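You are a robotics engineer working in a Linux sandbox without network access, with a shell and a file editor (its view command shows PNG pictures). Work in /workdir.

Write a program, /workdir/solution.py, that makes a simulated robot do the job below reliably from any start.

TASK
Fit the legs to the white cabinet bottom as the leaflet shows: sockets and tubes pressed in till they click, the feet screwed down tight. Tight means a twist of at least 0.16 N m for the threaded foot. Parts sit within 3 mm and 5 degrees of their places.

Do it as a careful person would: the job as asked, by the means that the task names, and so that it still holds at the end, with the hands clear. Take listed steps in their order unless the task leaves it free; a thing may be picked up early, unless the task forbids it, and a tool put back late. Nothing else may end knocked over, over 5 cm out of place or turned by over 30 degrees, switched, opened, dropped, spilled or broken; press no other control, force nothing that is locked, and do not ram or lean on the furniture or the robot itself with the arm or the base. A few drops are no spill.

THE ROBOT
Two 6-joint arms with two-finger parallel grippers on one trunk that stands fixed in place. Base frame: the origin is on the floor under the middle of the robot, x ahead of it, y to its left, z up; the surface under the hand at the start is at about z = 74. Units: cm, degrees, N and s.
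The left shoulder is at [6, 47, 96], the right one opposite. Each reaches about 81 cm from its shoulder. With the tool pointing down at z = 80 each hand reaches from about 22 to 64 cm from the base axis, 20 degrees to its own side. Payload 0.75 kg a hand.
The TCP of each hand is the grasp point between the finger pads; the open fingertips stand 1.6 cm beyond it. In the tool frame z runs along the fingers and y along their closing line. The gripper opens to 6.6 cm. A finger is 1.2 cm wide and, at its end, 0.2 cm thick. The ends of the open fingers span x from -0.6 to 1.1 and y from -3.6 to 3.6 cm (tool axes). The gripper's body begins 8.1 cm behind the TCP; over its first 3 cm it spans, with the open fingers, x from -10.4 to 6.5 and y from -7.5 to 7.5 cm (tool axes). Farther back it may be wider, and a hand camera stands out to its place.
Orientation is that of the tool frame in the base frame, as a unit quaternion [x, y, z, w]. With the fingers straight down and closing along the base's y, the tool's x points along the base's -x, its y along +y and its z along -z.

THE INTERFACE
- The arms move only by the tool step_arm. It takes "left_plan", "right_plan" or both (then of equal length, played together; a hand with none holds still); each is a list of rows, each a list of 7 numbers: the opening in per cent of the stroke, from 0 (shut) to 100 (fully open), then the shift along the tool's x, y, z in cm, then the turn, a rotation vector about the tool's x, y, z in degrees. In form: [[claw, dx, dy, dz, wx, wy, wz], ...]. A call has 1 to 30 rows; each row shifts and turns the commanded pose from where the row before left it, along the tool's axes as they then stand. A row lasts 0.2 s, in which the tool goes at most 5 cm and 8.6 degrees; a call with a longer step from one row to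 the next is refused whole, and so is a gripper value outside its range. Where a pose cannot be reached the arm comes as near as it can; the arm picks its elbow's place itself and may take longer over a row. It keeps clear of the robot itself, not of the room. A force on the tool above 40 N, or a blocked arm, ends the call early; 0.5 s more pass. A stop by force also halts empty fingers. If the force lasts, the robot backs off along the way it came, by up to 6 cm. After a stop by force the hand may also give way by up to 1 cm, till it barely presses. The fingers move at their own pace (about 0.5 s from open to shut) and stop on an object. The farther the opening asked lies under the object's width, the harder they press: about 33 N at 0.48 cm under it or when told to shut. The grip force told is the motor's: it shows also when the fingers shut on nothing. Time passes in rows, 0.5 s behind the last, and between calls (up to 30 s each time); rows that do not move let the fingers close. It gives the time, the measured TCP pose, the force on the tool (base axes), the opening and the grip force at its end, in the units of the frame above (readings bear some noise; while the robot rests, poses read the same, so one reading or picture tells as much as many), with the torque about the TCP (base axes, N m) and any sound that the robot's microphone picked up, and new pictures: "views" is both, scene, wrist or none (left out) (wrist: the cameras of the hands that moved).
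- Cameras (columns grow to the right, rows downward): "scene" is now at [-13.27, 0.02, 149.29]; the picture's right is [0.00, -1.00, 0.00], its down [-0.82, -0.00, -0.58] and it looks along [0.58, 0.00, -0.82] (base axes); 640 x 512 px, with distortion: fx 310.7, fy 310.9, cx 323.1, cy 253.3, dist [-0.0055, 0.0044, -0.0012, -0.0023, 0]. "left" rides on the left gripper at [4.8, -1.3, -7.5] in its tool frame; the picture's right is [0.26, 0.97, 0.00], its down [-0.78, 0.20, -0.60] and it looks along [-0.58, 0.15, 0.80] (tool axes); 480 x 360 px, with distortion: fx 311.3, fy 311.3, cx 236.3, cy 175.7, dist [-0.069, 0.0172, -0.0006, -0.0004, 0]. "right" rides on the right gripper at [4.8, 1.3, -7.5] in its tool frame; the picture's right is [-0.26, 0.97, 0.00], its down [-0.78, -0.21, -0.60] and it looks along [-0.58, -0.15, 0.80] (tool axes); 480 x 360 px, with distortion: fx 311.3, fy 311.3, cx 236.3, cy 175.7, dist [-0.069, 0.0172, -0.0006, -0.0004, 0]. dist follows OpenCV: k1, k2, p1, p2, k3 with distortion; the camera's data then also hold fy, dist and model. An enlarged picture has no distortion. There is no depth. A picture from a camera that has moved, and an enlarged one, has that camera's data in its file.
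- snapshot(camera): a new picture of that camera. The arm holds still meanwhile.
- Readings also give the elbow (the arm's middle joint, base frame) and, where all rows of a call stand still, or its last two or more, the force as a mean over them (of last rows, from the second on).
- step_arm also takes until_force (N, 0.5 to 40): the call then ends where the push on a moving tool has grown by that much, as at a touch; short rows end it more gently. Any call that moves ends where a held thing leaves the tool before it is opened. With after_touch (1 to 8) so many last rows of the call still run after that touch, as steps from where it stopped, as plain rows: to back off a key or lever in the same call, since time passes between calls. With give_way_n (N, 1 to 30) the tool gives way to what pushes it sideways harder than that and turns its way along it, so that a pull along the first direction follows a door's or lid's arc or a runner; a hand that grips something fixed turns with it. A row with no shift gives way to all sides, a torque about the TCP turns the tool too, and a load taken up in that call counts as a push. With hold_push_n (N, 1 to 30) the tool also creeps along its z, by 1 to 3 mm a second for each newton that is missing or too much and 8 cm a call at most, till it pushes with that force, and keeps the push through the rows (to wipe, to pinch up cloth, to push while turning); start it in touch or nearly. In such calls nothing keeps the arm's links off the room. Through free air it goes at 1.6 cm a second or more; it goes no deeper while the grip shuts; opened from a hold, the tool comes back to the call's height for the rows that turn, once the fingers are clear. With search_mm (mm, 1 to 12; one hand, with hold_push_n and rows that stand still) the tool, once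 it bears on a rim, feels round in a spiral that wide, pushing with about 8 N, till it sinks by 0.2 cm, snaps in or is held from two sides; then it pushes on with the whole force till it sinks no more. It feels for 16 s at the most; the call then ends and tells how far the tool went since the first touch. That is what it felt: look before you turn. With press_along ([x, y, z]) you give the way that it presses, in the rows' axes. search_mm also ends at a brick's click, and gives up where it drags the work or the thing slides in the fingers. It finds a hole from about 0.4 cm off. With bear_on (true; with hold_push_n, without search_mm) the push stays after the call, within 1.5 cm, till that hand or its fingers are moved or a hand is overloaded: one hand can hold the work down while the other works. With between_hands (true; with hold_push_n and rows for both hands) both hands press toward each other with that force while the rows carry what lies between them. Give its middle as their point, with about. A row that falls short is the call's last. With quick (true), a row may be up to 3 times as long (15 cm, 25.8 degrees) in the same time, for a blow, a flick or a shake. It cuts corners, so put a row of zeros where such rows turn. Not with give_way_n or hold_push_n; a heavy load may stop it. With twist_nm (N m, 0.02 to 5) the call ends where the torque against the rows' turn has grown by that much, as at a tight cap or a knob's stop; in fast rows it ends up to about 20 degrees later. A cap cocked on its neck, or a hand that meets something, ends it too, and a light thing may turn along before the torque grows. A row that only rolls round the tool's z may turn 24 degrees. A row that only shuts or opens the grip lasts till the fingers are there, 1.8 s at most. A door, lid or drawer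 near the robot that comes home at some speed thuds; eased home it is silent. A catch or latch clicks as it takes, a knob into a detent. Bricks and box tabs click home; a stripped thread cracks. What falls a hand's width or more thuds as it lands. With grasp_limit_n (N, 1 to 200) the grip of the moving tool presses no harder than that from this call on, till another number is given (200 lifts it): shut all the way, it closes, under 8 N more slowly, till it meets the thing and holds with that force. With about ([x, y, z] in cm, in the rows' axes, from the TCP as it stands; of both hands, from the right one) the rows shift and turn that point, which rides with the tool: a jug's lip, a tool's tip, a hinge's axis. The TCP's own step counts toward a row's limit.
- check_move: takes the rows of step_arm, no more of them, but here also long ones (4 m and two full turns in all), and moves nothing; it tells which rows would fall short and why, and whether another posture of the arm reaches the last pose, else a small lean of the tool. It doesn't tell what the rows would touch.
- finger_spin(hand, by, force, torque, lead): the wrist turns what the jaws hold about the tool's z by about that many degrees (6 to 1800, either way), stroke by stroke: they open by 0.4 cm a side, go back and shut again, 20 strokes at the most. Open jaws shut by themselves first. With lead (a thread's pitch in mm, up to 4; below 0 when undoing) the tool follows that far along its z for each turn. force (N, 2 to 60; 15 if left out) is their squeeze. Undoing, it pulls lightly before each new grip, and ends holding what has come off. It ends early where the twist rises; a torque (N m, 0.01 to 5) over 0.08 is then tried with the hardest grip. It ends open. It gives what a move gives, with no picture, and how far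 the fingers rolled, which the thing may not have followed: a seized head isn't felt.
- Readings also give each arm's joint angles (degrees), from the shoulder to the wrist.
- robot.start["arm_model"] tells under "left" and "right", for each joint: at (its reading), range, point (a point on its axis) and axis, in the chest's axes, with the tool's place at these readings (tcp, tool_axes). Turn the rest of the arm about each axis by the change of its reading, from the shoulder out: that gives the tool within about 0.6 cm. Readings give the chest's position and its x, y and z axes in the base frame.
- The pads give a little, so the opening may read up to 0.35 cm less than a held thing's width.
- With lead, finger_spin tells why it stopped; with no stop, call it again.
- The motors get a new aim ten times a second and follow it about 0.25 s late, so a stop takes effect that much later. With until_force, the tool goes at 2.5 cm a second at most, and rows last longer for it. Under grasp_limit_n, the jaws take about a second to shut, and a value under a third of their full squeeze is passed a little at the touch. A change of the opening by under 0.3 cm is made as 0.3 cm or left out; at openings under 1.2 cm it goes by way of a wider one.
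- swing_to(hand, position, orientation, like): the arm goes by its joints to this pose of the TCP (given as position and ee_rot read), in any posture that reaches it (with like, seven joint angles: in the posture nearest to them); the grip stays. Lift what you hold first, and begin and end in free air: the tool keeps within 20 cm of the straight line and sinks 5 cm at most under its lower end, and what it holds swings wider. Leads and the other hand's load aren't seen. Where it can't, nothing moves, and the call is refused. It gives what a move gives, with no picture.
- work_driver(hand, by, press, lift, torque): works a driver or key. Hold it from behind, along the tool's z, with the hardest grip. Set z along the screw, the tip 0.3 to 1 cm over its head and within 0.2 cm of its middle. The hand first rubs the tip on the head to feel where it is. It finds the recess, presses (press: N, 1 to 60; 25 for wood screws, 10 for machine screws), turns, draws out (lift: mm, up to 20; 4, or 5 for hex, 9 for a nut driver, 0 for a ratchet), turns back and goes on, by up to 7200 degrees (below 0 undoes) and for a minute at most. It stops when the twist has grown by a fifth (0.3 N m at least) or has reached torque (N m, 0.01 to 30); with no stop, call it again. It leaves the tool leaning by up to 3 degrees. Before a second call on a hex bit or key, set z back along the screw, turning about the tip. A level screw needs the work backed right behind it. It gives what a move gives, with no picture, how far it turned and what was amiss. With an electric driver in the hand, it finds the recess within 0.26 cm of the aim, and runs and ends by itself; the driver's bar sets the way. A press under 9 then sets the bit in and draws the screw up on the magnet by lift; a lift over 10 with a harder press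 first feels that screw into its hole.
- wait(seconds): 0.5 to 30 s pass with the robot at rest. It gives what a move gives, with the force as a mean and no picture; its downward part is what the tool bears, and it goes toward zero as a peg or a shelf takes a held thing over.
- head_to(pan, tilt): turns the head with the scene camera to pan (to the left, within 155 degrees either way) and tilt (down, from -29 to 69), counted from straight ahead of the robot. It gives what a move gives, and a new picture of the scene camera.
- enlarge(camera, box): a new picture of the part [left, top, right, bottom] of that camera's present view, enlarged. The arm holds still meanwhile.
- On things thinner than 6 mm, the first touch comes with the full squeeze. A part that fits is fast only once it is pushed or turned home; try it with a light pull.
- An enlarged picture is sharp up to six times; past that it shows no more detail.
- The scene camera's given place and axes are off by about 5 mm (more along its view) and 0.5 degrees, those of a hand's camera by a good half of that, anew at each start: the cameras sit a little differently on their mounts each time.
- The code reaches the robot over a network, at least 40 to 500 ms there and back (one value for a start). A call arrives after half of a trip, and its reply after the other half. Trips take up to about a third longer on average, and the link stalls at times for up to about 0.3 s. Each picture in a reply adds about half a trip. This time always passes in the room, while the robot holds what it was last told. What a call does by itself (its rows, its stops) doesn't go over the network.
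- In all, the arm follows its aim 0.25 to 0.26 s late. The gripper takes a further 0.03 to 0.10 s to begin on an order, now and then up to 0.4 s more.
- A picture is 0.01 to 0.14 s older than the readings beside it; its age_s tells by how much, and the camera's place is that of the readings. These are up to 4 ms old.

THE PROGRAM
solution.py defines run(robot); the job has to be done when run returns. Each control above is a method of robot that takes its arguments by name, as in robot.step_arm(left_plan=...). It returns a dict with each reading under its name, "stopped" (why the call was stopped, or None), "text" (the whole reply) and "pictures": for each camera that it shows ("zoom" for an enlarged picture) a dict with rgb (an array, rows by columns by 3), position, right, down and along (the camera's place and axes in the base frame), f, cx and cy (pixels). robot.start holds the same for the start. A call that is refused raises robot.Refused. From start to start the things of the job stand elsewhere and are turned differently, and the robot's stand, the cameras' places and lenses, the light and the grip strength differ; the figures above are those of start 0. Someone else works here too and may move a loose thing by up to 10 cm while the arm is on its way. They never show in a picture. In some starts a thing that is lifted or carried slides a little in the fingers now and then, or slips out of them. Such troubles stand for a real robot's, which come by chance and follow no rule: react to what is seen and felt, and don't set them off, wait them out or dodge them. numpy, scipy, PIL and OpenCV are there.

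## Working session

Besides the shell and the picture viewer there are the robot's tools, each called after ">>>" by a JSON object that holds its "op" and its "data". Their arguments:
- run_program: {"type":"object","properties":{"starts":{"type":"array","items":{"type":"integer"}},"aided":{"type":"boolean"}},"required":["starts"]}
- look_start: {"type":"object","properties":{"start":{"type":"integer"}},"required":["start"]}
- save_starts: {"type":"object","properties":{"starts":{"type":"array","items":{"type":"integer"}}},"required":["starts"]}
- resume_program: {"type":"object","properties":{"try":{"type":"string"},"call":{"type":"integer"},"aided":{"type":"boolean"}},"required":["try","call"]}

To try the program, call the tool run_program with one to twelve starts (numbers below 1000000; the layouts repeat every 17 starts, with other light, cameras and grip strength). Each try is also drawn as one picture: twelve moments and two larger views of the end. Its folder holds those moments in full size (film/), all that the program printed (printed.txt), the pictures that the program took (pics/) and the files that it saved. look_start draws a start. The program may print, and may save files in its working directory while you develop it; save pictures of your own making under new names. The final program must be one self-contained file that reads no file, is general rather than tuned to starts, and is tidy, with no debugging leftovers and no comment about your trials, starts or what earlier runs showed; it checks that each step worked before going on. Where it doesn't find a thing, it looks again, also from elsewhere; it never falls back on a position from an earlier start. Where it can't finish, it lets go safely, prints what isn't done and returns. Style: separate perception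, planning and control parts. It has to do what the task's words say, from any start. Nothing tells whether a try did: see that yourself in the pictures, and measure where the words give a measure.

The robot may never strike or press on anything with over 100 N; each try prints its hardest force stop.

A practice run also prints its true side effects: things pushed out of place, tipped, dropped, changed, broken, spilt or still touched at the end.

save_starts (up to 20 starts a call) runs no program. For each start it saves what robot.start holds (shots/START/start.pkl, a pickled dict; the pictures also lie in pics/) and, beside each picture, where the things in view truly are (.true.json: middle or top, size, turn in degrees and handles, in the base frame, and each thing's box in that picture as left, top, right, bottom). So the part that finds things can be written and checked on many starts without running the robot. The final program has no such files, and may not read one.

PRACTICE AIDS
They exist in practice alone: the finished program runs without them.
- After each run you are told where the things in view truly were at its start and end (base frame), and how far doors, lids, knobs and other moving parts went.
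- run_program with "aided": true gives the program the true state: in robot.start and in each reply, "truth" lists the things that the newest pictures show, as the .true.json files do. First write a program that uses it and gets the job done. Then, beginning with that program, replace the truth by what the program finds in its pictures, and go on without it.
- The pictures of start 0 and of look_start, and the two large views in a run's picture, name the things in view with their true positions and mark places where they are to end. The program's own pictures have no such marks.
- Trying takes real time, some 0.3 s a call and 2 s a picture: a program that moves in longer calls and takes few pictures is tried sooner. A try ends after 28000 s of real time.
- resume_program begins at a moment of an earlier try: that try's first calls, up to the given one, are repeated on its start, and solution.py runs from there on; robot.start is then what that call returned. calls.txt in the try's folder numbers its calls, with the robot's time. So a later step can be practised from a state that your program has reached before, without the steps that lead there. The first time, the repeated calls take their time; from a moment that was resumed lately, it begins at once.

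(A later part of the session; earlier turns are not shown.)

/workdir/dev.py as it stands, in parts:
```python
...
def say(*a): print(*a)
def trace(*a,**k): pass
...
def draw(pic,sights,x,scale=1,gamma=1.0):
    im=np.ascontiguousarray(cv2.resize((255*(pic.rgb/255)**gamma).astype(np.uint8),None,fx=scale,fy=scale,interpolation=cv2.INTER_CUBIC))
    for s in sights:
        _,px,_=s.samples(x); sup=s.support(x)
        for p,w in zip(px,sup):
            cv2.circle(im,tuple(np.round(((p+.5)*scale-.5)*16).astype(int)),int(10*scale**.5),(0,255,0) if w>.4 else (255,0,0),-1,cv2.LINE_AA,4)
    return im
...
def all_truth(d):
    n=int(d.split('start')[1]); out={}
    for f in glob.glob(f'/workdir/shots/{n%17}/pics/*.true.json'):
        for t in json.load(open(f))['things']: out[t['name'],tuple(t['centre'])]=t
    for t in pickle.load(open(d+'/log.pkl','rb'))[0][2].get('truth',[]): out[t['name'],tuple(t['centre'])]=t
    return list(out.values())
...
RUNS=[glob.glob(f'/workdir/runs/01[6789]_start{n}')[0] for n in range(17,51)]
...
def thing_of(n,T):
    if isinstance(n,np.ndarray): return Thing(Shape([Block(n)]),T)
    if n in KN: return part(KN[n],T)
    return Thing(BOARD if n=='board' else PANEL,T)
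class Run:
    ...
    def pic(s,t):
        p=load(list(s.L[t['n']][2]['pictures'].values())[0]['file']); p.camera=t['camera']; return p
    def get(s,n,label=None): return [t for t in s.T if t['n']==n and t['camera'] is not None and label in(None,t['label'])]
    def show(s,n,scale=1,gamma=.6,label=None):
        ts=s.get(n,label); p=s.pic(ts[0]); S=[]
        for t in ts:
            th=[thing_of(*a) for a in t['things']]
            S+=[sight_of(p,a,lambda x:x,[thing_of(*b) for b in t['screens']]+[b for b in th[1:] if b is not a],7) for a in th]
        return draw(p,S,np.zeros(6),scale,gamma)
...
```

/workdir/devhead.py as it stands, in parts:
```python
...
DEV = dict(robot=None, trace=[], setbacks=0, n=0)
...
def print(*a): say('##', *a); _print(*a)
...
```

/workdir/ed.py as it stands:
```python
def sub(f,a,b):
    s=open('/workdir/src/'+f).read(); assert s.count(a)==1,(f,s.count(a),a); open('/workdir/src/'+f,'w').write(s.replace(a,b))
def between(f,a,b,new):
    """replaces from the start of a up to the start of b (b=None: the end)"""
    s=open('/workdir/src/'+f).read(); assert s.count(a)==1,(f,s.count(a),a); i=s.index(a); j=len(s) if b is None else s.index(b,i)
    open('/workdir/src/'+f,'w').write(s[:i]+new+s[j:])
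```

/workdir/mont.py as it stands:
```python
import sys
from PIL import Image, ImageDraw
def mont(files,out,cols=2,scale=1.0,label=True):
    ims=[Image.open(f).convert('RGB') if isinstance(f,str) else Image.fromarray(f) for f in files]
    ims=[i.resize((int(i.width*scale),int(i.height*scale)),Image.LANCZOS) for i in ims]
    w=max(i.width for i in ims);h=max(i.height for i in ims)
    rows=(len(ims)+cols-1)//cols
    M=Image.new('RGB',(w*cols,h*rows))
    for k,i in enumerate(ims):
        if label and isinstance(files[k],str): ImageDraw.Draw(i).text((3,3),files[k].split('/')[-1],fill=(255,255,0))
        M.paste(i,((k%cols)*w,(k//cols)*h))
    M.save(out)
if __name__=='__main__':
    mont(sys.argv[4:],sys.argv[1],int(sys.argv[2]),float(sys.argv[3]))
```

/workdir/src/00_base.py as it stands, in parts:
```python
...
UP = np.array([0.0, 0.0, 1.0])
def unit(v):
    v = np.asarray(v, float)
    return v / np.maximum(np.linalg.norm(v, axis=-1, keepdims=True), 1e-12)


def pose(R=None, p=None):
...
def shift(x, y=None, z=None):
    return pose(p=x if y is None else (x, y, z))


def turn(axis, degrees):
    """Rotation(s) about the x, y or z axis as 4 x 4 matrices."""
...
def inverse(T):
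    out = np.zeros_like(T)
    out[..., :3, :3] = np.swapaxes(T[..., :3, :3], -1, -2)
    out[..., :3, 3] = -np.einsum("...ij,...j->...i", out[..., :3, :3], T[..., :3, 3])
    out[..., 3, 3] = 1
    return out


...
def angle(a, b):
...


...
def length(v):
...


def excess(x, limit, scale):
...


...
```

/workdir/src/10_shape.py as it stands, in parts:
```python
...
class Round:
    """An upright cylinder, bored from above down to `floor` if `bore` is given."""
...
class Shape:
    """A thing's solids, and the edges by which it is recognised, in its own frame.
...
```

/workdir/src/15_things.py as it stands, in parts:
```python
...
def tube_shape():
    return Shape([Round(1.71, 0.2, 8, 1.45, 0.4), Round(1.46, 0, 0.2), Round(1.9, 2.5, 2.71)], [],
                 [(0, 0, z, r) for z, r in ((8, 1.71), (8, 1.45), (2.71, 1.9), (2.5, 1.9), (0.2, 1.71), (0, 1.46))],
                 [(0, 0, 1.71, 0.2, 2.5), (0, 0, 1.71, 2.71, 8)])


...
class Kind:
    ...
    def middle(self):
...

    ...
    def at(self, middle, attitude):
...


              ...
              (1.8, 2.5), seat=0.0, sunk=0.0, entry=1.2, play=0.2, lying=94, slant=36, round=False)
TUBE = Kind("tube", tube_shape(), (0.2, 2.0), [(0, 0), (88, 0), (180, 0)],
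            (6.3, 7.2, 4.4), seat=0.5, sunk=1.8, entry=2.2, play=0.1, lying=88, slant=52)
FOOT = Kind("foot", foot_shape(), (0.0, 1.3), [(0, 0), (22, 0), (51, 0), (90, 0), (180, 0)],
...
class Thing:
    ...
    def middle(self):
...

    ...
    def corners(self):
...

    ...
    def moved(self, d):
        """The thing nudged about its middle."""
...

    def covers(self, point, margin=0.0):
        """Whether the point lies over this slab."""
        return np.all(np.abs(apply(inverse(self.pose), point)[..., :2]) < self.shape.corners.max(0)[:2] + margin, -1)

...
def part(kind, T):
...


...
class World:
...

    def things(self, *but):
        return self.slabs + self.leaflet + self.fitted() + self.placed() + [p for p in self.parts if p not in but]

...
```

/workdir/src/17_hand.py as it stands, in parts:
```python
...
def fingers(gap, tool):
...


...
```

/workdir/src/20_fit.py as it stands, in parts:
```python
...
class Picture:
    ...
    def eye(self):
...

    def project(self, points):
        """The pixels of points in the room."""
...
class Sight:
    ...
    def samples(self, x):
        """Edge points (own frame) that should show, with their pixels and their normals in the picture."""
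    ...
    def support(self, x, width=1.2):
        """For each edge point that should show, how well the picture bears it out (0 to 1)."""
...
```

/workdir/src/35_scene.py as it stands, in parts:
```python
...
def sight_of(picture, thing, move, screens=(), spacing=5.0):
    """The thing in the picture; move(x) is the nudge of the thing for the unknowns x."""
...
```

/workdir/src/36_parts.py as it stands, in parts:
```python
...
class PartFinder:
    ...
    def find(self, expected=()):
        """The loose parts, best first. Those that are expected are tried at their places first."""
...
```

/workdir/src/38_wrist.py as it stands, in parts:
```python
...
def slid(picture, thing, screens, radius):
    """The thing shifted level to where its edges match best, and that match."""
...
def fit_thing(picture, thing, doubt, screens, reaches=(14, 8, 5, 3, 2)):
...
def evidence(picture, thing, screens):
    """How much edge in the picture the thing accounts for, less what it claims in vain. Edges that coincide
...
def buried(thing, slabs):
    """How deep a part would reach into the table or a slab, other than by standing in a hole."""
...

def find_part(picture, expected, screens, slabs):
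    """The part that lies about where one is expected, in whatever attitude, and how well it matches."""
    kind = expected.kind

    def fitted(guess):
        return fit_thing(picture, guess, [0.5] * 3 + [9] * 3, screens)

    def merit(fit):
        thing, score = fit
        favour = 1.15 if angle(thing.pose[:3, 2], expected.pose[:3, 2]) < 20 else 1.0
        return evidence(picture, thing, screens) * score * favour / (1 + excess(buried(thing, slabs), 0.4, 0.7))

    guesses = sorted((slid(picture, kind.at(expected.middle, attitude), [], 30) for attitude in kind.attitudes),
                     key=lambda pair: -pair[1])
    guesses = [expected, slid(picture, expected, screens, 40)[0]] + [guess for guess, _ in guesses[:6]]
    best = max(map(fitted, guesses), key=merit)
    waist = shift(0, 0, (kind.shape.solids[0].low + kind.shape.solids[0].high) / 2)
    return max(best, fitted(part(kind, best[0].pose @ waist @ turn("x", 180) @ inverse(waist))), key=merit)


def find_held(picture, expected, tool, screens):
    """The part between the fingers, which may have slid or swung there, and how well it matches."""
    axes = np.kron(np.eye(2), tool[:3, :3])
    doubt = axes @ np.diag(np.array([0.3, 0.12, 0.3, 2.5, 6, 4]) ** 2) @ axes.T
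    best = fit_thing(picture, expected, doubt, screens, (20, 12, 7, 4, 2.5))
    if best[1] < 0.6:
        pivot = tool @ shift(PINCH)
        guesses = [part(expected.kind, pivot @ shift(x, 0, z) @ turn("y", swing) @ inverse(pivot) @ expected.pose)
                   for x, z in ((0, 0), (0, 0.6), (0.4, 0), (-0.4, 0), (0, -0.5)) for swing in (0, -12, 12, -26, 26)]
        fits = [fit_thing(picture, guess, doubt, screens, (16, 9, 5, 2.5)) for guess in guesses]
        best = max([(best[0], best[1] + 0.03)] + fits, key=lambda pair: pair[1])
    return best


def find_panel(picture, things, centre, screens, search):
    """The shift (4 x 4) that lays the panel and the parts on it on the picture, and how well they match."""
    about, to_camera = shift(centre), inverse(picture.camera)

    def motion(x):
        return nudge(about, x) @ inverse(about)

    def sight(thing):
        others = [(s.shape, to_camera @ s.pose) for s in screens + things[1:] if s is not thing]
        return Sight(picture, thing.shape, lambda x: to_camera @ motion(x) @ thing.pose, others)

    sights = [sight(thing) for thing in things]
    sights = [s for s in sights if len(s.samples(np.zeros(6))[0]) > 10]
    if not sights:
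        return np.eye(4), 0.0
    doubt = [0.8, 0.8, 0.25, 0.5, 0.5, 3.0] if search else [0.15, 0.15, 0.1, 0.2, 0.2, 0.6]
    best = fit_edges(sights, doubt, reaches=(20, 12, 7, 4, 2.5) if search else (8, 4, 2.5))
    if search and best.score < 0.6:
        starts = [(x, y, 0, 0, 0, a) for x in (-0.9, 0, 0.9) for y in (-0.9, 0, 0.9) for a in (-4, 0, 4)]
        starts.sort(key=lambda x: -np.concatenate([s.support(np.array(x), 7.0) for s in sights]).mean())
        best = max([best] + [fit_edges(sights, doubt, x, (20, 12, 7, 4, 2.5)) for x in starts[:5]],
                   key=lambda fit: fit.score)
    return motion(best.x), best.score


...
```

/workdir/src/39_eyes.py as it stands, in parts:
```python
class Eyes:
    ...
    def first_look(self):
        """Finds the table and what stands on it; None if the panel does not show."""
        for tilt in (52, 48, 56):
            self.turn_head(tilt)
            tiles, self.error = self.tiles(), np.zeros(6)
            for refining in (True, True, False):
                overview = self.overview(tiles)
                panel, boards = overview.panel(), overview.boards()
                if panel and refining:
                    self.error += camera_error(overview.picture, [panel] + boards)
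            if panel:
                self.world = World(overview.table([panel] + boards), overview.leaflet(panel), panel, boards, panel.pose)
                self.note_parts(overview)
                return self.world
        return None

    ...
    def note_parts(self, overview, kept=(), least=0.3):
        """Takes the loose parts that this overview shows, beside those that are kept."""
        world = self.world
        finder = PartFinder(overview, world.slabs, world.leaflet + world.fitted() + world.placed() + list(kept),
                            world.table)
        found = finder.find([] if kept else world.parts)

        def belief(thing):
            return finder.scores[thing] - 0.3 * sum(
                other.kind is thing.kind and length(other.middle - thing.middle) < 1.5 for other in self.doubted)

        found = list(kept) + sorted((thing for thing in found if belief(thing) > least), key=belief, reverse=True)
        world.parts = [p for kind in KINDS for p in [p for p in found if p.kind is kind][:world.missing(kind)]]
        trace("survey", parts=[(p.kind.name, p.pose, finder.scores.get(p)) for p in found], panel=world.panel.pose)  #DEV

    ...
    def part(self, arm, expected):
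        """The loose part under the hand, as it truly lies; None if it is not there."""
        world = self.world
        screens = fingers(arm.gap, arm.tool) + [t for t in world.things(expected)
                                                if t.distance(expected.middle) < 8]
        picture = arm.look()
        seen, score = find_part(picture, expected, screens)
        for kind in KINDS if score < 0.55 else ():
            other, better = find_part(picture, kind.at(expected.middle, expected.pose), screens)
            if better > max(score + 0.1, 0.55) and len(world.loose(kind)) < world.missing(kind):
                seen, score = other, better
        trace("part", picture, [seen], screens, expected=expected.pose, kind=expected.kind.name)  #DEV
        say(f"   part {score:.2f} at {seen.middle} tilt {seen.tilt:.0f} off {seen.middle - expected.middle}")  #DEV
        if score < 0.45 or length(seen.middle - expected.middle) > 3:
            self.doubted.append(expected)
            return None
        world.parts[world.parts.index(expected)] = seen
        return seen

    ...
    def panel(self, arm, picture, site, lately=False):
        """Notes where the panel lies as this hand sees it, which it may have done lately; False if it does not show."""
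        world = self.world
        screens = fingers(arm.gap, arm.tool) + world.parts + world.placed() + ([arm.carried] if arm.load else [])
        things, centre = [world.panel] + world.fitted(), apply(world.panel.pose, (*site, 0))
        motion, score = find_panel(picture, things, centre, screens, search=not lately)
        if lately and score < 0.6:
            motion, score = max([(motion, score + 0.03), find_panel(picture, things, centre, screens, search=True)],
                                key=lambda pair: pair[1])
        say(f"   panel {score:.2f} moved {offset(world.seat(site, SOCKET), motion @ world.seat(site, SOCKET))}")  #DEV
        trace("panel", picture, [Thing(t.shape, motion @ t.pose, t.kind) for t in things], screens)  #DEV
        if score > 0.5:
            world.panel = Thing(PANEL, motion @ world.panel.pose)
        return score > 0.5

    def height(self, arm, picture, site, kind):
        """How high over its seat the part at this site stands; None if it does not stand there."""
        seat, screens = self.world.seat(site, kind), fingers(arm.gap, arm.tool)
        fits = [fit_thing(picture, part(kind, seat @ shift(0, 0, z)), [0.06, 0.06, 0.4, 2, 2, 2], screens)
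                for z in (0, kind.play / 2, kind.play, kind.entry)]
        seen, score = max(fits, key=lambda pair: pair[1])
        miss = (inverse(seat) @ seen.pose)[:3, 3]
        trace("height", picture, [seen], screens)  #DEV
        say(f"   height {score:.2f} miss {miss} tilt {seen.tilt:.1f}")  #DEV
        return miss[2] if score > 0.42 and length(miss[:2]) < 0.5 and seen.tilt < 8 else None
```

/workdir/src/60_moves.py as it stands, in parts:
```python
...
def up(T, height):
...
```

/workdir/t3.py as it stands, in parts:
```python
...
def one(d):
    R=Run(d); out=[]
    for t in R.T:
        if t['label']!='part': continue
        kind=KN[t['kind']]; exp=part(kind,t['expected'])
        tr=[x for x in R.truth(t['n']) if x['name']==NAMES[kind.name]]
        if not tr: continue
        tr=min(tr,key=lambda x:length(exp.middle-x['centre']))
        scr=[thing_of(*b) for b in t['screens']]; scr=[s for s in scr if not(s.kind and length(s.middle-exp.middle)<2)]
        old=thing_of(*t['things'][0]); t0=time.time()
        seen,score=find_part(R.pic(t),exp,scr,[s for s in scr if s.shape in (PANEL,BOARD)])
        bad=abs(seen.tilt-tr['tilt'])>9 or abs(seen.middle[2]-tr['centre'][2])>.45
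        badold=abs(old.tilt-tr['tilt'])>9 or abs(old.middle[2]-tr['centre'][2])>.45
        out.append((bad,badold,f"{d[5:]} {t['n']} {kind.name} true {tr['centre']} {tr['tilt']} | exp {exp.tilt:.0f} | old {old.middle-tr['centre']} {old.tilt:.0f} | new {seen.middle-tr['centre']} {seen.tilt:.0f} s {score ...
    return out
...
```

View /workdir/v/a.png

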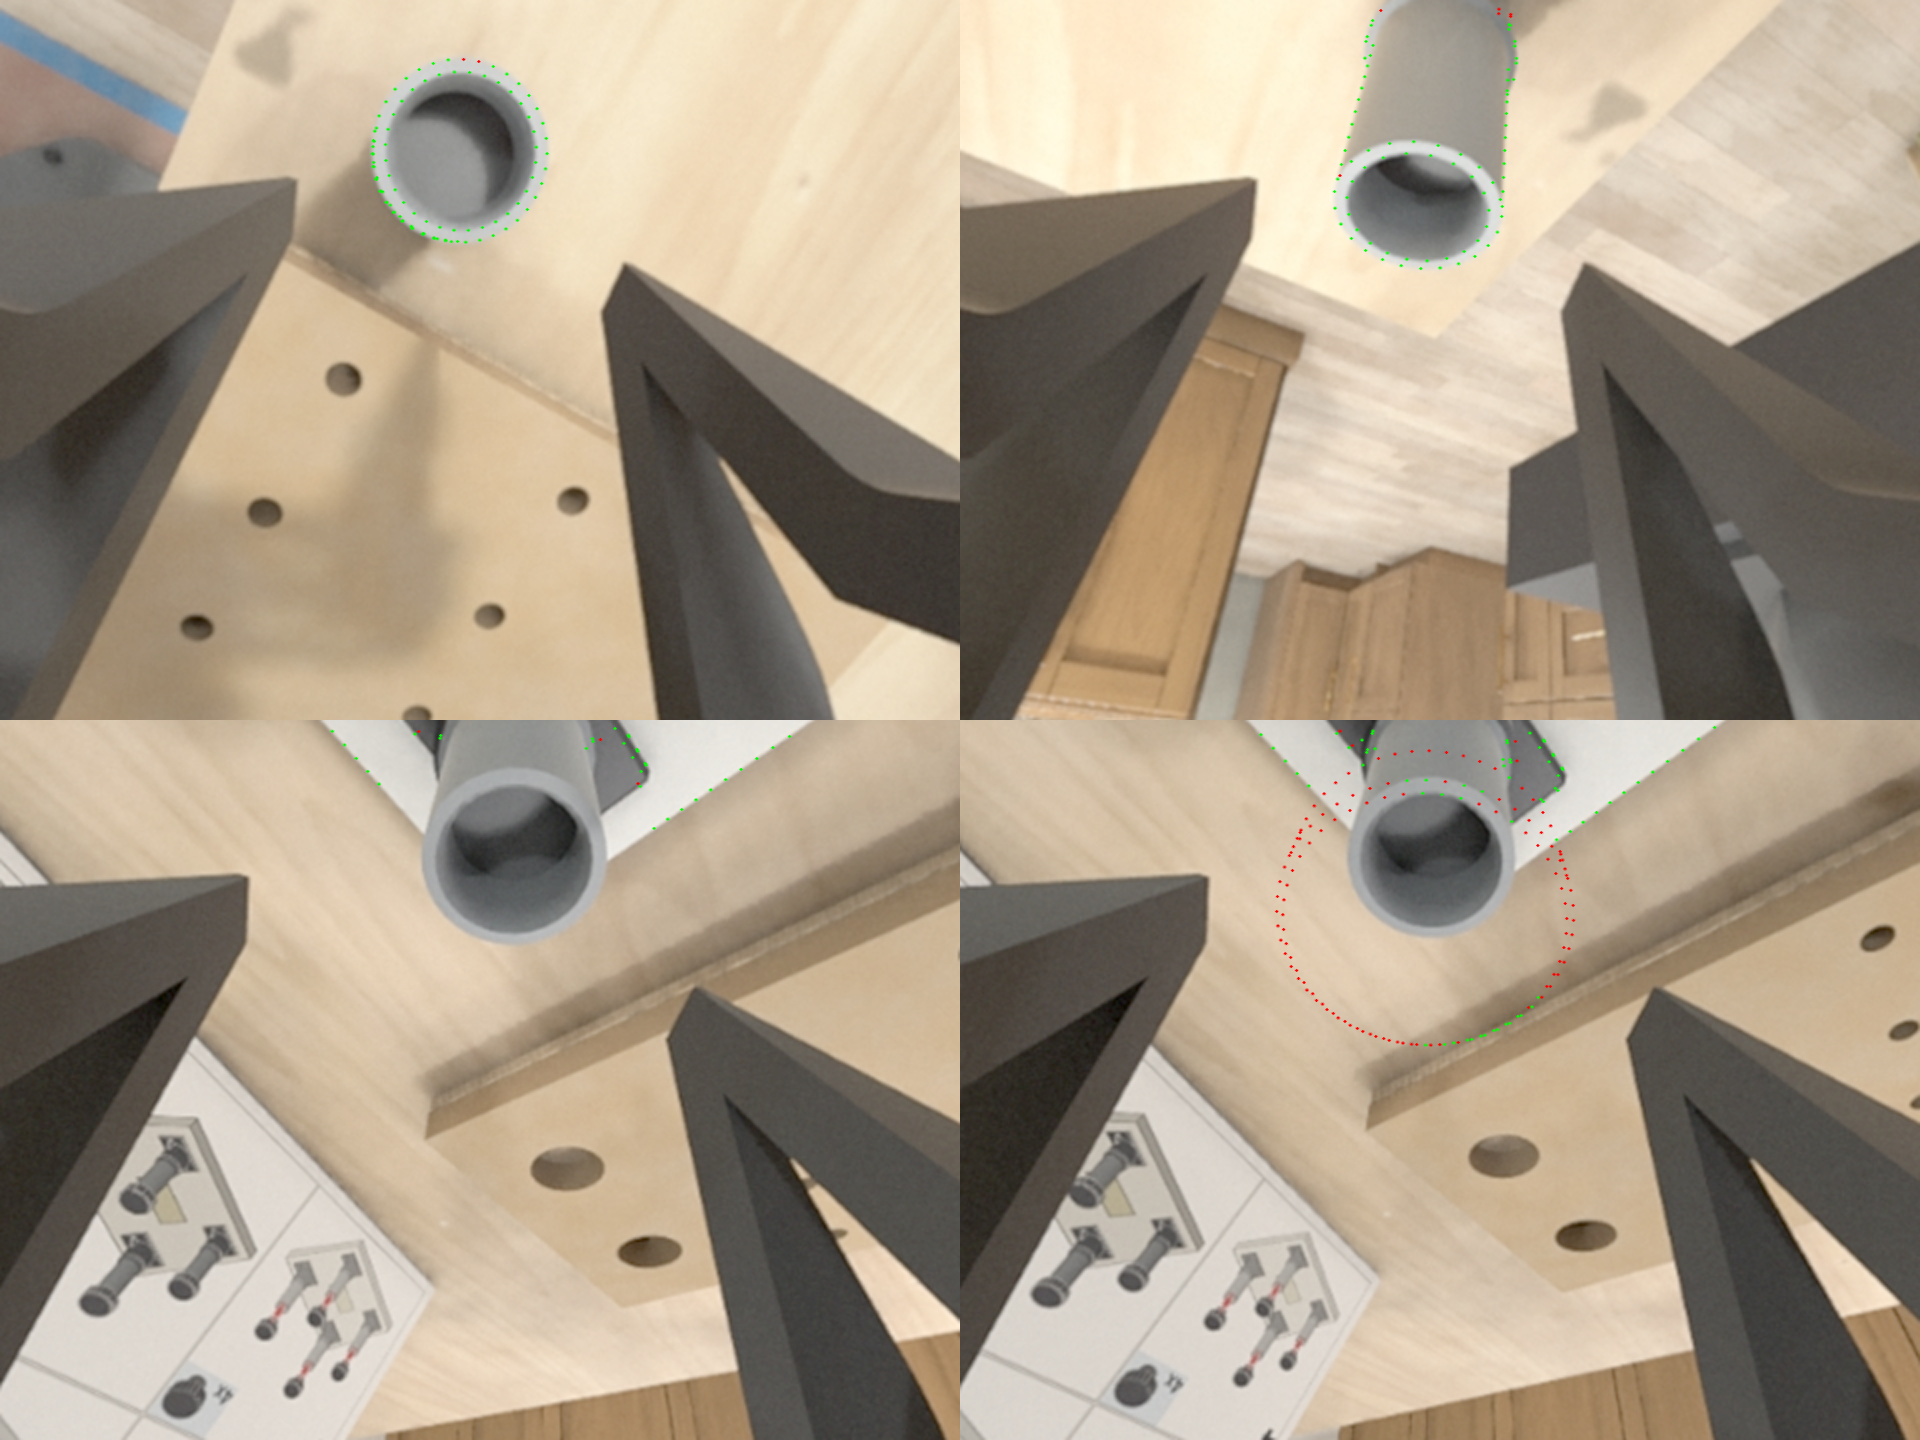

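```bash
cd /workdir && python3 - <<'E'
from dev import *
from collections import Counter
C=Counter()
for d in RUNS[:17]:
    for t in all_truth(d):
        if t['name'] in('leg socket','leg tube','threaded foot'): C[t['name'],t.get('tilt'),t['centre'][2]]+=1
print(sorted(C.items()))
zs=np.arange(4.6,6.6,.1); tot=np.zeros(len(zs)); k=0
for d in sorted(glob.glob('runs/022_*')):
    R=Run(d)
    for t in R.T:
        if t['label'] in('part','height') and t['things'][0][0]=='tube':
            th=thing_of(*t['things'][0])
            if th.tilt>5: continue
            p=R.pic(t); scr=[thing_of(*b) for b in t['screens']]; row=[]
            for z in zs:
                sh=Shape([Round(1.71,.2,8,1.45,z)],[],[(0,0,z+.03,1.42)])
                s=sight_of(p,Thing(sh,th.pose),lambda x:x,scr,3).support(np.zeros(6),1.0); row.append(s.mean() if len(s)>8 else np.nan)
            if np.isfinite(row).all(): tot+=row; k+=1
print(k,dict(zip(zs.round(1),(tot/k).round(2))))
E
```

```text
[(('leg socket', 0, 76.0), 6), (('leg socket', 0, 77.4), 23), (('leg socket', 6, 77.0), 1), (('leg socket', 14, 76.6), 1), (('leg socket', 15, 76.6), 2), (('leg socket', 31, 75.8), 40), (('leg socket', 93, 76.3), 1), (('leg socket', 95, 76.3), 1), (('leg tube', 0, 78.9), 28), (('leg tube', 92, 75.8), 42), (('leg tube', 92, 75.9), 5), (('threaded foot', 0, 75.5), 18), (('threaded foot', 0, 76.6), 24), (('threaded foot', 21, 75.8), 2), (('threaded foot', 22, 75.8), 1), (('threaded foot', 23, 75.8), 2), (('threaded foot', 24, 75.9), 1), (('threaded foot', 51, 75.8), 17), (('threaded foot', 52, 75.8), 9)]
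33 {np.float64(4.6): np.float64(0.2), np.float64(4.7): np.float64(0.21), np.float64(4.8): np.float64(0.21), np.float64(4.9): np.float64(0.22), np.float64(5.0): np.float64(0.24), np.float64(5.1): np.float64(0.26), np.float64(5.2): np.float64(0.28), np.float64(5.3): np.float64(0.29), np.float64(5.4): np.float64(0.3), np.float64(5.5): np.float64(0.33), np.float64(5.6): np.float64(0.39), np.float64(5.7): np.float64(0.46), np.float64(5.8): np.float64(0.47), np.float64(5.9): np.float64(0.34), np.float64(6.0): np.float64(0.19), np.float64(6.1): np.float64(0.15), np.float64(6.2): np.float64(0.18), np.float64(6.3): np.float64(0.21), np.float64(6.4): np.float64(0.23), np.float64(6.5): np.float64(0.23)}
```

```bash
cd /workdir && python3 - <<'E'
from ed import *
sub('15_things.py','''    return Shape([Round(1.71, 0.2, 8, 1.45, 0.4), Round(1.46, 0, 0.2), Round(1.9, 2.5, 2.71)], [],
                 [(0, 0, z, r) for z, r in ((8, 1.71), (8, 1.45), (2.71, 1.9), (2.5, 1.9), (0.2, 1.71), (0, 1.46))],
''','''    rings = ((8, 1.71), (8, 1.45), (5.78, 1.42), (2.71, 1.9), (2.5, 1.9), (0.2, 1.71), (0, 1.46))
    return Shape([Round(1.71, 0.2, 8, 1.45, 5.75), Round(1.46, 0, 0.2), Round(1.9, 2.5, 2.71)], [],
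                 [(0, 0, z, r) for z, r in rings],
''')
sub('15_things.py','[(0, 0), (88, 0), (180, 0)]','[(0, 0), (92, 0), (180, 0)]')
sub('15_things.py','lying=88','lying=92')
between('38_wrist.py','def find_part(','def find_held(','''def settled(thing):
    """A round part tipped about its top into the nearest attitude in which it can rest."""
    tip = min((about_x - thing.tilt for about_x, _ in thing.kind.rests), key=abs)
    return thing.moved(np.r_[0, 0, 0, tip * unit(np.cross(UP, thing.pose[:3, 2]))])


def find_part(picture, expected, screens, slabs):
    """The part that lies about where one is expected, in whatever attitude, and how well it matches."""
    kind = expected.kind

    def fitted(guess, tipping=9.0):
        return fit_thing(picture, guess, [0.5] * 3 + [tipping, tipping, 9], screens)

    def merit(fit):
        thing, score = fit
        favour = 1.15 if angle(thing.pose[:3, 2], expected.pose[:3, 2]) < 20 else 1.0
        favour *= 1.15 if kind.round and abs(settled(thing).tilt - thing.tilt) < 3 else 1.0
        return evidence(picture, thing, screens) * score * favour / (1 + excess(buried(thing, slabs), 0.4, 0.7))

    guesses = sorted((slid(picture, kind.at(expected.middle, attitude), [], 30) for attitude in kind.attitudes),
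                     key=lambda pair: -pair[1])
    guesses = [expected, slid(picture, expected, screens, 40)[0]] + [guess for guess, _ in guesses[:6]]
    fits = [fitted(guess) for guess in guesses]
    waist = shift(0, 0, (kind.shape.solids[0].low + kind.shape.solids[0].high) / 2)
    fits.append(fitted(part(kind, max(fits, key=merit)[0].pose @ waist @ turn("x", 180) @ inverse(waist))))
    if kind.round:
        fits += [fitted(settled(thing), 1.0) for thing, _ in fits] + [fitted(settled(guesses[1]), 1.0)]
    return max(fits, key=merit)


''')
sub('38_wrist.py','tipped about its top into','tipped into')
E
sed -i "s/abs(seen.tilt-tr\['tilt'\])>9/abs(seen.tilt-tr['tilt'])>6/" t3.py; time python3 t3.py 20 21 22 | grep -v "^ok  020"
```

```text
BAD 020_start1 574 foot true [56.5, -49.0, 75.5] 0 | exp 2 | old [-0.26 -0.13  0.51] 5 | new [-0.41 -0.18  0.4 ] 15 s 0.65 flip 10 t 0.5
BAD 020_start6 364 tube true [64.5, 21.5, 78.9] 0 | exp 0 | old [-0.16  0.6  -0.06] 0 | new [-0.05  0.16 -0.03] 7 s 0.62 flip 7 t 0.5
ok  022_start17 322 tube true [59.5, 26.5, 78.9] 0 | exp 0 | old [0.34 0.18 0.  ] 179 | new [ 0.31 -0.02 -0.09] 3 s 0.62 flip 177 t 0.5
ok  022_start17 627 foot true [47.2, 4.1, 77.6] 173 | exp 6 | old [ 0.46  0.22 -1.34] 6 | new [ 0.35  0.19 -0.13] 179 s 0.62 flip 175 t 0.7
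ok  022_start17 783 foot true [41.7, 0.3, 77.3] 0 | exp 1 | old [0.   0.05 0.03] 22 | new [0.4  0.06 0.13] 2 s 0.64 flip 24 t 0.8
ok  022_start18 509 tube true [32.3, 42.2, 78.0] 0 | exp 0 | old [-0.18 -0.14 -0.01] 175 | new [ 0.11 -0.21 -0.11] 2 s 0.64 flip 175 t 0.5
ok  022_start18 516 tube true [32.3, 42.2, 78.0] 0 | exp 0 | old [ 0.22 -0.21 -0.02] 178 | new [ 0.09 -0.29 -0.08] 3 s 0.62 flip 178 t 0.5
ok  022_start18 523 tube true [32.3, 42.2, 78.0] 0 | exp 0 | old [ 0.07 -0.06 -0.04] 179 | new [ 0.02 -0.19 -0.11] 2 s 0.63 flip 178 t 0.5
BAD 022_start18 562 foot true [56.5, -49.0, 75.5] 0 | exp 0 | old [-0.13 -0.1   0.36] 16 | new [-0.13 -0.16  0.36] 15 s 0.64 flip 3 t 0.5
ok  022_start18 637 foot true [45.5, -30.9, 76.6] 0 | exp 8 | old [ 0.12 -0.19  0.07] 13 | new [ 0.12 -0.13  0.1 ] 0 s 0.61 flip 13 t 0.5
ok  022_start20 702 foot true [41.5, -14.0, 75.8] 52 | exp 52 | old [ 0.2   0.47 -0.04] 41 | new [ 0.22  0.44 -0.04] 51 s 0.67 flip 12 t 0.6
146 bad 3 old bad 20
real	0m55.165s
user	1m40.653s
sys	0m1.108s
```

```bash
cd /workdir && python3 - <<'E'
from ed import *
between('38_wrist.py','def settled(','def find_part(','''def settlings(thing, within):
    """A round part tipped, by so many degrees at most, into each of the attitudes in which it can rest."""
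    axis = unit(np.cross(UP, thing.pose[:3, 2]))
    tips = [about_x - thing.tilt for about_x, _ in thing.kind.rests if thing.kind.round]
    return [thing.moved(np.r_[0, 0, 0, tip * axis]) for tip in tips if abs(tip) < within]


''')
sub('38_wrist.py',"favour *= 1.15 if kind.round and abs(settled(thing).tilt - thing.tilt) < 3 else 1.0","favour *= 1.15 if settlings(thing, 3) else 1.0")
sub('38_wrist.py','''    if kind.round:
        fits += [fitted(settled(thing), 1.0) for thing, _ in fits] + [fitted(settled(guesses[1]), 1.0)]
''','''    fits += [fitted(guess, 1.0) for thing, _ in fits for guess in settlings(thing, 19)]
''')

# ---- eyes
sub('39_eyes.py','''        seen, score = find_part(picture, expected, screens)
''','''        seen, score = find_part(picture, expected, screens, world.slabs)
''')
sub('39_eyes.py',"find_part(picture, kind.at(expected.middle, expected.pose), screens)","find_part(picture, kind.at(expected.middle, expected.pose), screens, world.slabs)")
sub('39_eyes.py','''            self.doubted.append(expected)
            return None
''','''            self.doubted.append(expected)
            world.parts.remove(expected)
            return None
''')
sub('39_eyes.py','''            self.note_parts(overview)
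        return True
''','''            self.note_parts(overview, world.perched())
        return True
''')
sub('39_eyes.py',"found = finder.find([] if kept else world.parts)","found = finder.find([p for p in world.parts if p not in kept])")
sub('39_eyes.py','''        if lately and score < 0.6:
''','''        if lately and score is None:
            return True
        if lately and score < 0.6:
''')
E
grep -n "score" src/38_wrist.py | head -30
```

```text
55:        thing, score = fit
58:        return evidence(picture, thing, screens) * score * favour / (1 + excess(buried(thing, slabs), 0.4, 0.7))
101:    if search and best.score < 0.6:
105:                   key=lambda fit: fit.score)
106:    return motion(best.x), best.score
122:    fit = max(fits, key=lambda f: f.score)
```

```bash
cd /workdir && python3 - <<'E'
from ed import *
sub('15_things.py','''    def covers(self, point, margin=0.0):''','''    def flipped(self):
        """The part the other way up, with its body where it was."""
        body = self.shape.solids[0]
        return part(self.kind, self.pose @ shift(0, 0, body.low + body.high) @ turn("x", 180))

    def covers(self, point, margin=0.0):''')
sub('15_things.py','''    def things(self, *but):''','''    def perched(self):
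        """The loose parts that lie on a leg."""
        return [p for p in self.parts if p.corners[:, 2].min() > self.panel.middle[2] + 0.3
                and any(length((p.middle - leg.middle)[:2]) < 3.5 for leg in self.fitted())]

    def things(self, *but):''')
sub('38_wrist.py','''    waist = shift(0, 0, (kind.shape.solids[0].low + kind.shape.solids[0].high) / 2)
    fits.append(fitted(part(kind, max(fits, key=merit)[0].pose @ waist @ turn("x", 180) @ inverse(waist))))
''','''    fits.append(fitted(max(fits, key=merit)[0].flipped()))
''')
sub('38_wrist.py','''    """The shift (4 x 4) that lays the panel and the parts on it on the picture, and how well they match."""''',
'''    """The shift (4 x 4) that lays the panel and the parts on it on the picture, and how well they match;
    None for that if too little of them can show."""''')
sub('38_wrist.py','''    sights = [s for s in sights if len(s.samples(np.zeros(6))[0]) > 10]
    if not sights:
        return np.eye(4), 0.0
''','''    sights = [s for s in sights if len(s.samples(np.zeros(6))[0]) > 15]
    if not sights:
        return np.eye(4), None
''')
sub('39_eyes.py','''        if lately and score is None:
            return True
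''','''        if score is None:
            return lately
''')
between('39_eyes.py','    def height(',None,'''    def height(self, arm, picture, site, kind):
        """How high over its seat the part in this site stands; None if none stands in it the right way up."""
        seat, screens = self.world.seat(site, kind), fingers(arm.gap, arm.tool)
        doubt = [0.06, 0.06, 0.4, 2, 2, 2]
        fits = [fit_thing(picture, part(kind, seat @ shift(0, 0, z)), doubt, screens)
                for z in (0, kind.play / 2, kind.play, kind.entry)]
        seen, score = max(fits, key=lambda pair: pair[1])
        flipped = fit_thing(picture, seen.flipped(), doubt, screens)[0]
        upright = evidence(picture, flipped, screens) < 1.08 * evidence(picture, seen, screens)
        miss = (inverse(seat) @ seen.pose)[:3, 3]
        trace("height", picture, [seen], screens)  #DEV
        say(f"   height {score:.2f} miss {miss} tilt {seen.tilt:.1f} upright {upright}")  #DEV
        in_place = length(miss[:2]) < 0.5 and miss[2] < kind.play + 0.7 and seen.tilt < 8
        return miss[2] if score > 0.42 and upright and in_place else None

    def stray(self, arm, site, kind):
        """Takes a part that lies on this site, but not as it should, for a loose one."""
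        world = self.world
        world.pending = None
        world.parts.append(part(kind, world.seat(site, kind) @ shift(0, 0, kind.entry)))
        self.part(arm, world.parts[-1])
''')
E
python3 t3.py 20 21 22 | grep -v "^ok "; python3 - <<'E'
from dev import *
for d in sorted(glob.glob('runs/022_*')):
    R=Run(d)
    for t in R.T:
        if t['label']=='height':
            th=thing_of(*t['things'][0]); p=R.pic(t); scr=[thing_of(*b) for b in t['screens']]
            th,s=fit_thing(p,th,[0.06,0.06,0.4,2,2,2],scr)
            fl=fit_thing(p,th.flipped(),[0.06,0.06,0.4,2,2,2],scr)[0]
            print(d[-2:],t['n'],th.kind.name[0],f"{s:.2f} {evidence(p,fl,scr)/evidence(p,th,scr):.2f}",end=' | ')
E
```

```text
BAD 020_start1 574 foot true [56.5, -49.0, 75.5] 0 | exp 2 | old [-0.26 -0.13  0.51] 5 | new [-0.41 -0.18  0.4 ] 15 s 0.65 flip 10 t 0.6
BAD 020_start6 364 tube true [64.5, 21.5, 78.9] 0 | exp 0 | old [-0.16  0.6  -0.06] 0 | new [-0.05  0.16 -0.03] 7 s 0.62 flip 7 t 0.4
BAD 022_start18 562 foot true [56.5, -49.0, 75.5] 0 | exp 0 | old [-0.13 -0.1   0.36] 16 | new [-0.13 -0.16  0.36] 15 s 0.64 flip 3 t 0.6
146 bad 3 old bad 20
17 98 s 0.74 0.13 | 17 156 s 0.70 0.09 | 17 212 s 0.71 0.09 | 17 245 s 0.69 0.26 | 17 281 t 0.68 0.55 | 17 315 t 0.73 0.65 | 17 354 t 0.59 0.96 | 17 407 t 0.70 0.70 | 17 418 t 0.69 0.73 | 17 447 f 0.73 0.68 | 17 537 f 0.68 0.62 | 17 593 f 0.70 0.70 | 17 619 f 0.20 1.71 | 17 646 f 0.66 0.91 | 17 754 f 0.29 39.69 | 18 85 s 0.75 -0.03 | 18 117 s 0.71 0.21 | 18 169 s 0.76 0.08 | 18 200 s 0.75 -0.19 | 18 328 t 0.68 0.61 | 18 390 t 0.67 0.79 | 18 442 t 0.68 0.60 | 18 454 t 0.69 0.62 | 18 554 t 0.64 0.52 | 18 588 f 0.68 0.72 | 18 626 f 0.65 0.80 | 18 659 f 0.67 0.83 | 18 700 f 0.67 0.82 | 18 729 f 0.63 0.76 | 18 770 f 0.65 0.74 | 18 780 t 0.70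 0.62 | 18 824 f 0.68 0.75 | 18 865 f 0.60 0.84 | 19 86 s 0.77 0.17 | 19 131 s 0.76 0.32 | 19 169 s 0.73 0.10 | 19 200 s 0.78 0.25 | 19 234 t 0.70 0.56 | 19 265 t 0.72 0.58 | 19 322 t 0.75 0.68 | 19 333 t 0.75 0.70 | 19 412 t 0.65 0.86 | 19 461 f 0.67 0.74 | 19 520 f 0.69 0.79 | 19 547 f 0.68 0.79 | 19 588 f 0.66 0.81 | 19 641 f 0.68 0.79 | 19 682 f 0.67 0.80 | 19 690 t 0.72 0.72 | 19 750 f 0.71 0.78 | 19 791 f 0.65 0.83 | 20 86 s 0.73 0.04 | 20 119 s 0.75 0.29 | 20 153 s 0.73 0.12 | 20 205 s 0.75 0.04 | 20 239 t 0.73 0.62 | 20 274 t 0.68 0.64 | 20 340 t 0.68 0.78 | 20 425 t 0.65 0.62 | 20 458 f 0.68 0.77 | 20 508 f 0.71 0.73 | 20 567 f 0.67 0.76 | 20 608 f 0.67 0.82 | 20 636 f 0.70 0.79 | 20 678 f 0.69 0.78 | 20 686 t 0.71 0.68 | 20 727 f 0.69 0.73 | 20 768 f 0.65 0.76 | 
```

```bash
cd /workdir && python3 - <<'E'
from dev import *
R=Run('22:17'); ims=[]
t=R.get(646,'height')[0]; th0=thing_of(*t['things'][0])
for n,lab in ((646,'height'),(653,'panel'),(627,'part'),(632,'held')):
    t=R.get(n,lab)[0]; p=R.pic(t); scr=[thing_of(*b) for b in t['screens'][:2]]
    th=th0 if n>640 else thing_of(*t['things'][0])
    th,s=fit_thing(p,th,[0.3,0.3,0.4,2,2,2],scr)
    fl,s2=fit_thing(p,th.flipped(),[0.3,0.3,0.4,4,4,2],scr)
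    print(n,s,s2,evidence(p,th,scr),evidence(p,fl,scr),fl.middle,fl.tilt)
    im=draw(p,[sight_of(p,fl,lambda x:x,scr,7)],np.zeros(6),3,.5); c=(p.project(fl.middle)*3).astype(int).clip(330,(1440-330,1080-330))
    ims.append(im[c[1]-330:c[1]+330,c[0]-330:c[0]+330])
mont(ims,'v/a.png',2)
E
```

```text
646 0.6632958072353637 0.5838839224041527 39.50527371945659 35.09495273423585 [51.23  9.56 85.67] 176.80345972624085
653 0.48250011876389787 0.536646320001651 24.35009389310623 37.04754742712976 [51.    9.33 85.73] 175.1472449609774
627 0.6428353086039854 0.6465526623643139 25.645761591161747 34.14380439884198 [47.55  4.28 77.48] 175.85168555795454
632 0.6267698589677794 0.5712003094121999 37.030594646066874 36.72688077718976 [47.64  4.13 80.97] 174.88431638766835
```

View /workdir/v/a.png

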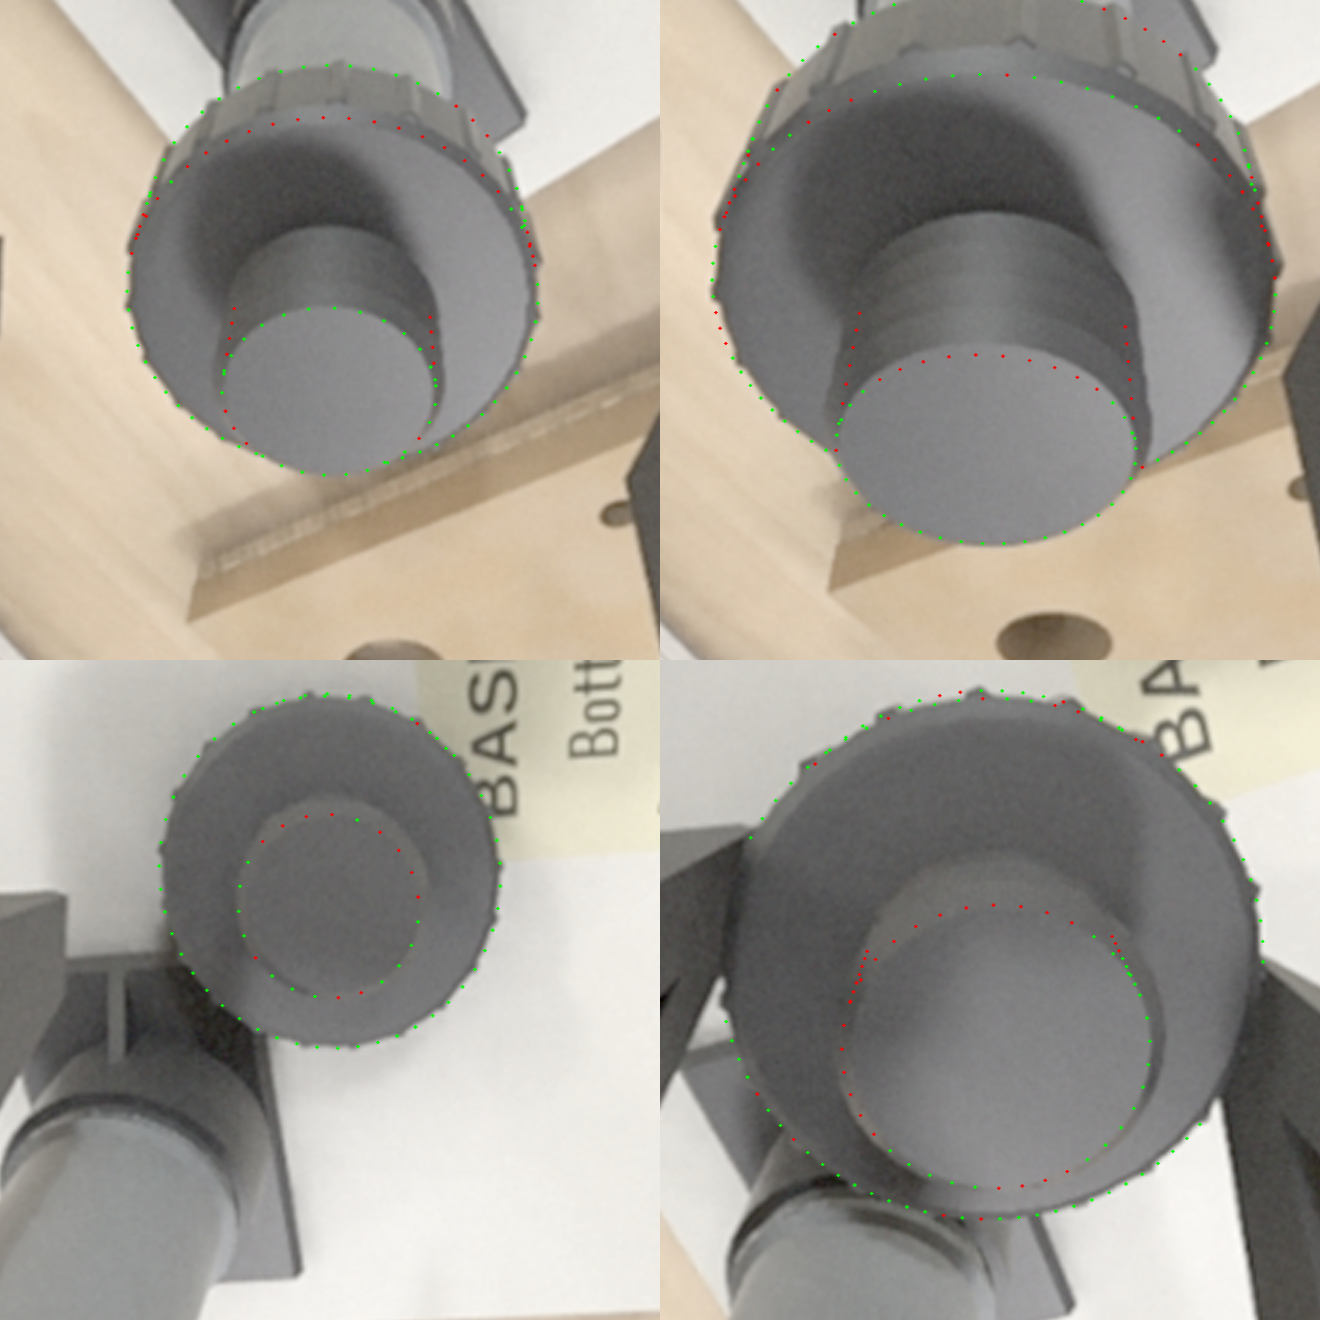

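```bash
cd /workdir && cat > fm.py <<'E'
from dev import *
import multiprocessing as mp
S=[]
for d in sorted(glob.glob('runs/022_*')):
    R=Run(d)
    for t in R.T:
        if t['label'] in('height','held','part') and t['things'][0][0]=='foot':
            th=thing_of(*t['things'][0]); key=(d[-2:],t['n'])
            if key[0]=='17' and 600<t['n']<790 and t['n'] not in(627,632,646): continue
            if key in(('17',627),('17',632),('17',646)): th=th.flipped()
            elif not(abs(th.tilt-51)<15) and t['n']%4: continue
            S.append((key,R.pic(t),th.pose,[thing_of(*b) for b in t['screens'][:2]]))
R=Run('22:17'); t=R.get(653,'panel')[0]; S.append((('17',653),R.pic(t),[s for s in S if s[0]==('17',646)][0][2],[thing_of(*b) for b in t['screens'][:2]]))
def shape(p):
    rt,r,zt,zl,rl,rs,rp,L=p
    return Shape([Round(r,zl,zt),Round(rt,zl,1.5),Round(rl,0,zt),Round(rs,-L+.2,0),Round(rp,-L,0)],[],[(0,0,z,q) for z,q in((1.5,rt),(zt,r),(zl,r),(0,rl),(0,rs),(-L,rp))],[(0,0,r,zl,zt),(0,0,rs,-L+.2,0)])
def ev(p):
    sh=shape(p); out=[]
    for key,pic,T,scr in S:
        th,s=fit_thing(pic,Thing(sh,T),[.3,.3,.3,4,4,4],scr,(8,5,3,2)); out.append(evidence(pic,th,scr)*(3 if T[2,2]<0 else 1))
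    return np.sum(out)
print(len(S),sum(s[2][2,2]<0 for s in S),sum(0<s[2][2,2]<.8 for s in S))
p=np.array([2.37,2.5,1.35,.15,2.37,1.36,1.2,1.5])
with mp.Pool(2) as P:
  for it in range(2):
    for k in (5,6,7,3,4,0,1,2):
        ds=np.array([-.08,-.04,0,.04,.08]); v=P.map(ev,[p+np.eye(8)[k]*d for d in ds]); p[k]+=ds[np.argmax(v)]; print(k,np.round(v),p)
E
time python3 fm.py
```

```text
38 4 9
5 [1727. 1741. 1744. 1728. 1692.] [2.37 2.5  1.35 0.15 2.37 1.36 1.2  1.5 ]
6 [1679. 1749. 1744. 1705. 1692.] [2.37 2.5  1.35 0.15 2.37 1.36 1.16 1.5 ]
7 [1736. 1744. 1749. 1747. 1717.] [2.37 2.5  1.35 0.15 2.37 1.36 1.16 1.5 ]
3 [1753. 1759. 1749. 1733. 1709.] [2.37 2.5  1.35 0.11 2.37 1.36 1.16 1.5 ]
4 [1729. 1775. 1759. 1701. 1687.] [2.37 2.5  1.35 0.11 2.33 1.36 1.16 1.5 ]
0 [1711. 1842. 1775. 1663. 1587.] [2.33 2.5  1.35 0.11 2.33 1.36 1.16 1.5 ]
1 [1605. 1796. 1842. 1687. 1425.] [2.33 2.5  1.35 0.11 2.33 1.36 1.16 1.5 ]
2 [1826. 1846. 1842. 1817. 1751.] [2.33 2.5  1.31 0.11 2.33 1.36 1.16 1.5 ]
5 [1833. 1842. 1846. 1827. 1794.] [2.33 2.5  1.31 0.11 2.33 1.36 1.16 1.5 ]
6 [1756. 1798. 1846. 1841. 1823.] [2.33 2.5  1.31 0.11 2.33 1.36 1.16 1.5 ]
7 [1838. 1844. 1846. 1844. 1841.] [2.33 2.5  1.31 0.11 2.33 1.36 1.16 1.5 ]
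3 [1817. 1838. 1846. 1840. 1831.] [2.33 2.5  1.31 0.11 2.33 1.36 1.16 1.5 ]
4 [1737. 1800. 1846. 1828. 1770.] [2.33 2.5  1.31 0.11 2.33 1.36 1.16 1.5 ]
0 [1533. 1747. 1846. 1794. 1701.] [2.33 2.5  1.31 0.11 2.33 1.36 1.16 1.5 ]
1 [1625. 1806. 1846. 1695. 1451.] [2.33 2.5  1.31 0.11 2.33 1.36 1.16 1.5 ]
2 [1795. 1826. 1846. 1842. 1817.] [2.33 2.5  1.31 0.11 2.33 1.36 1.16 1.5 ]
real	0m31.868s
user	0m52.595s
sys	0m0.297s
```

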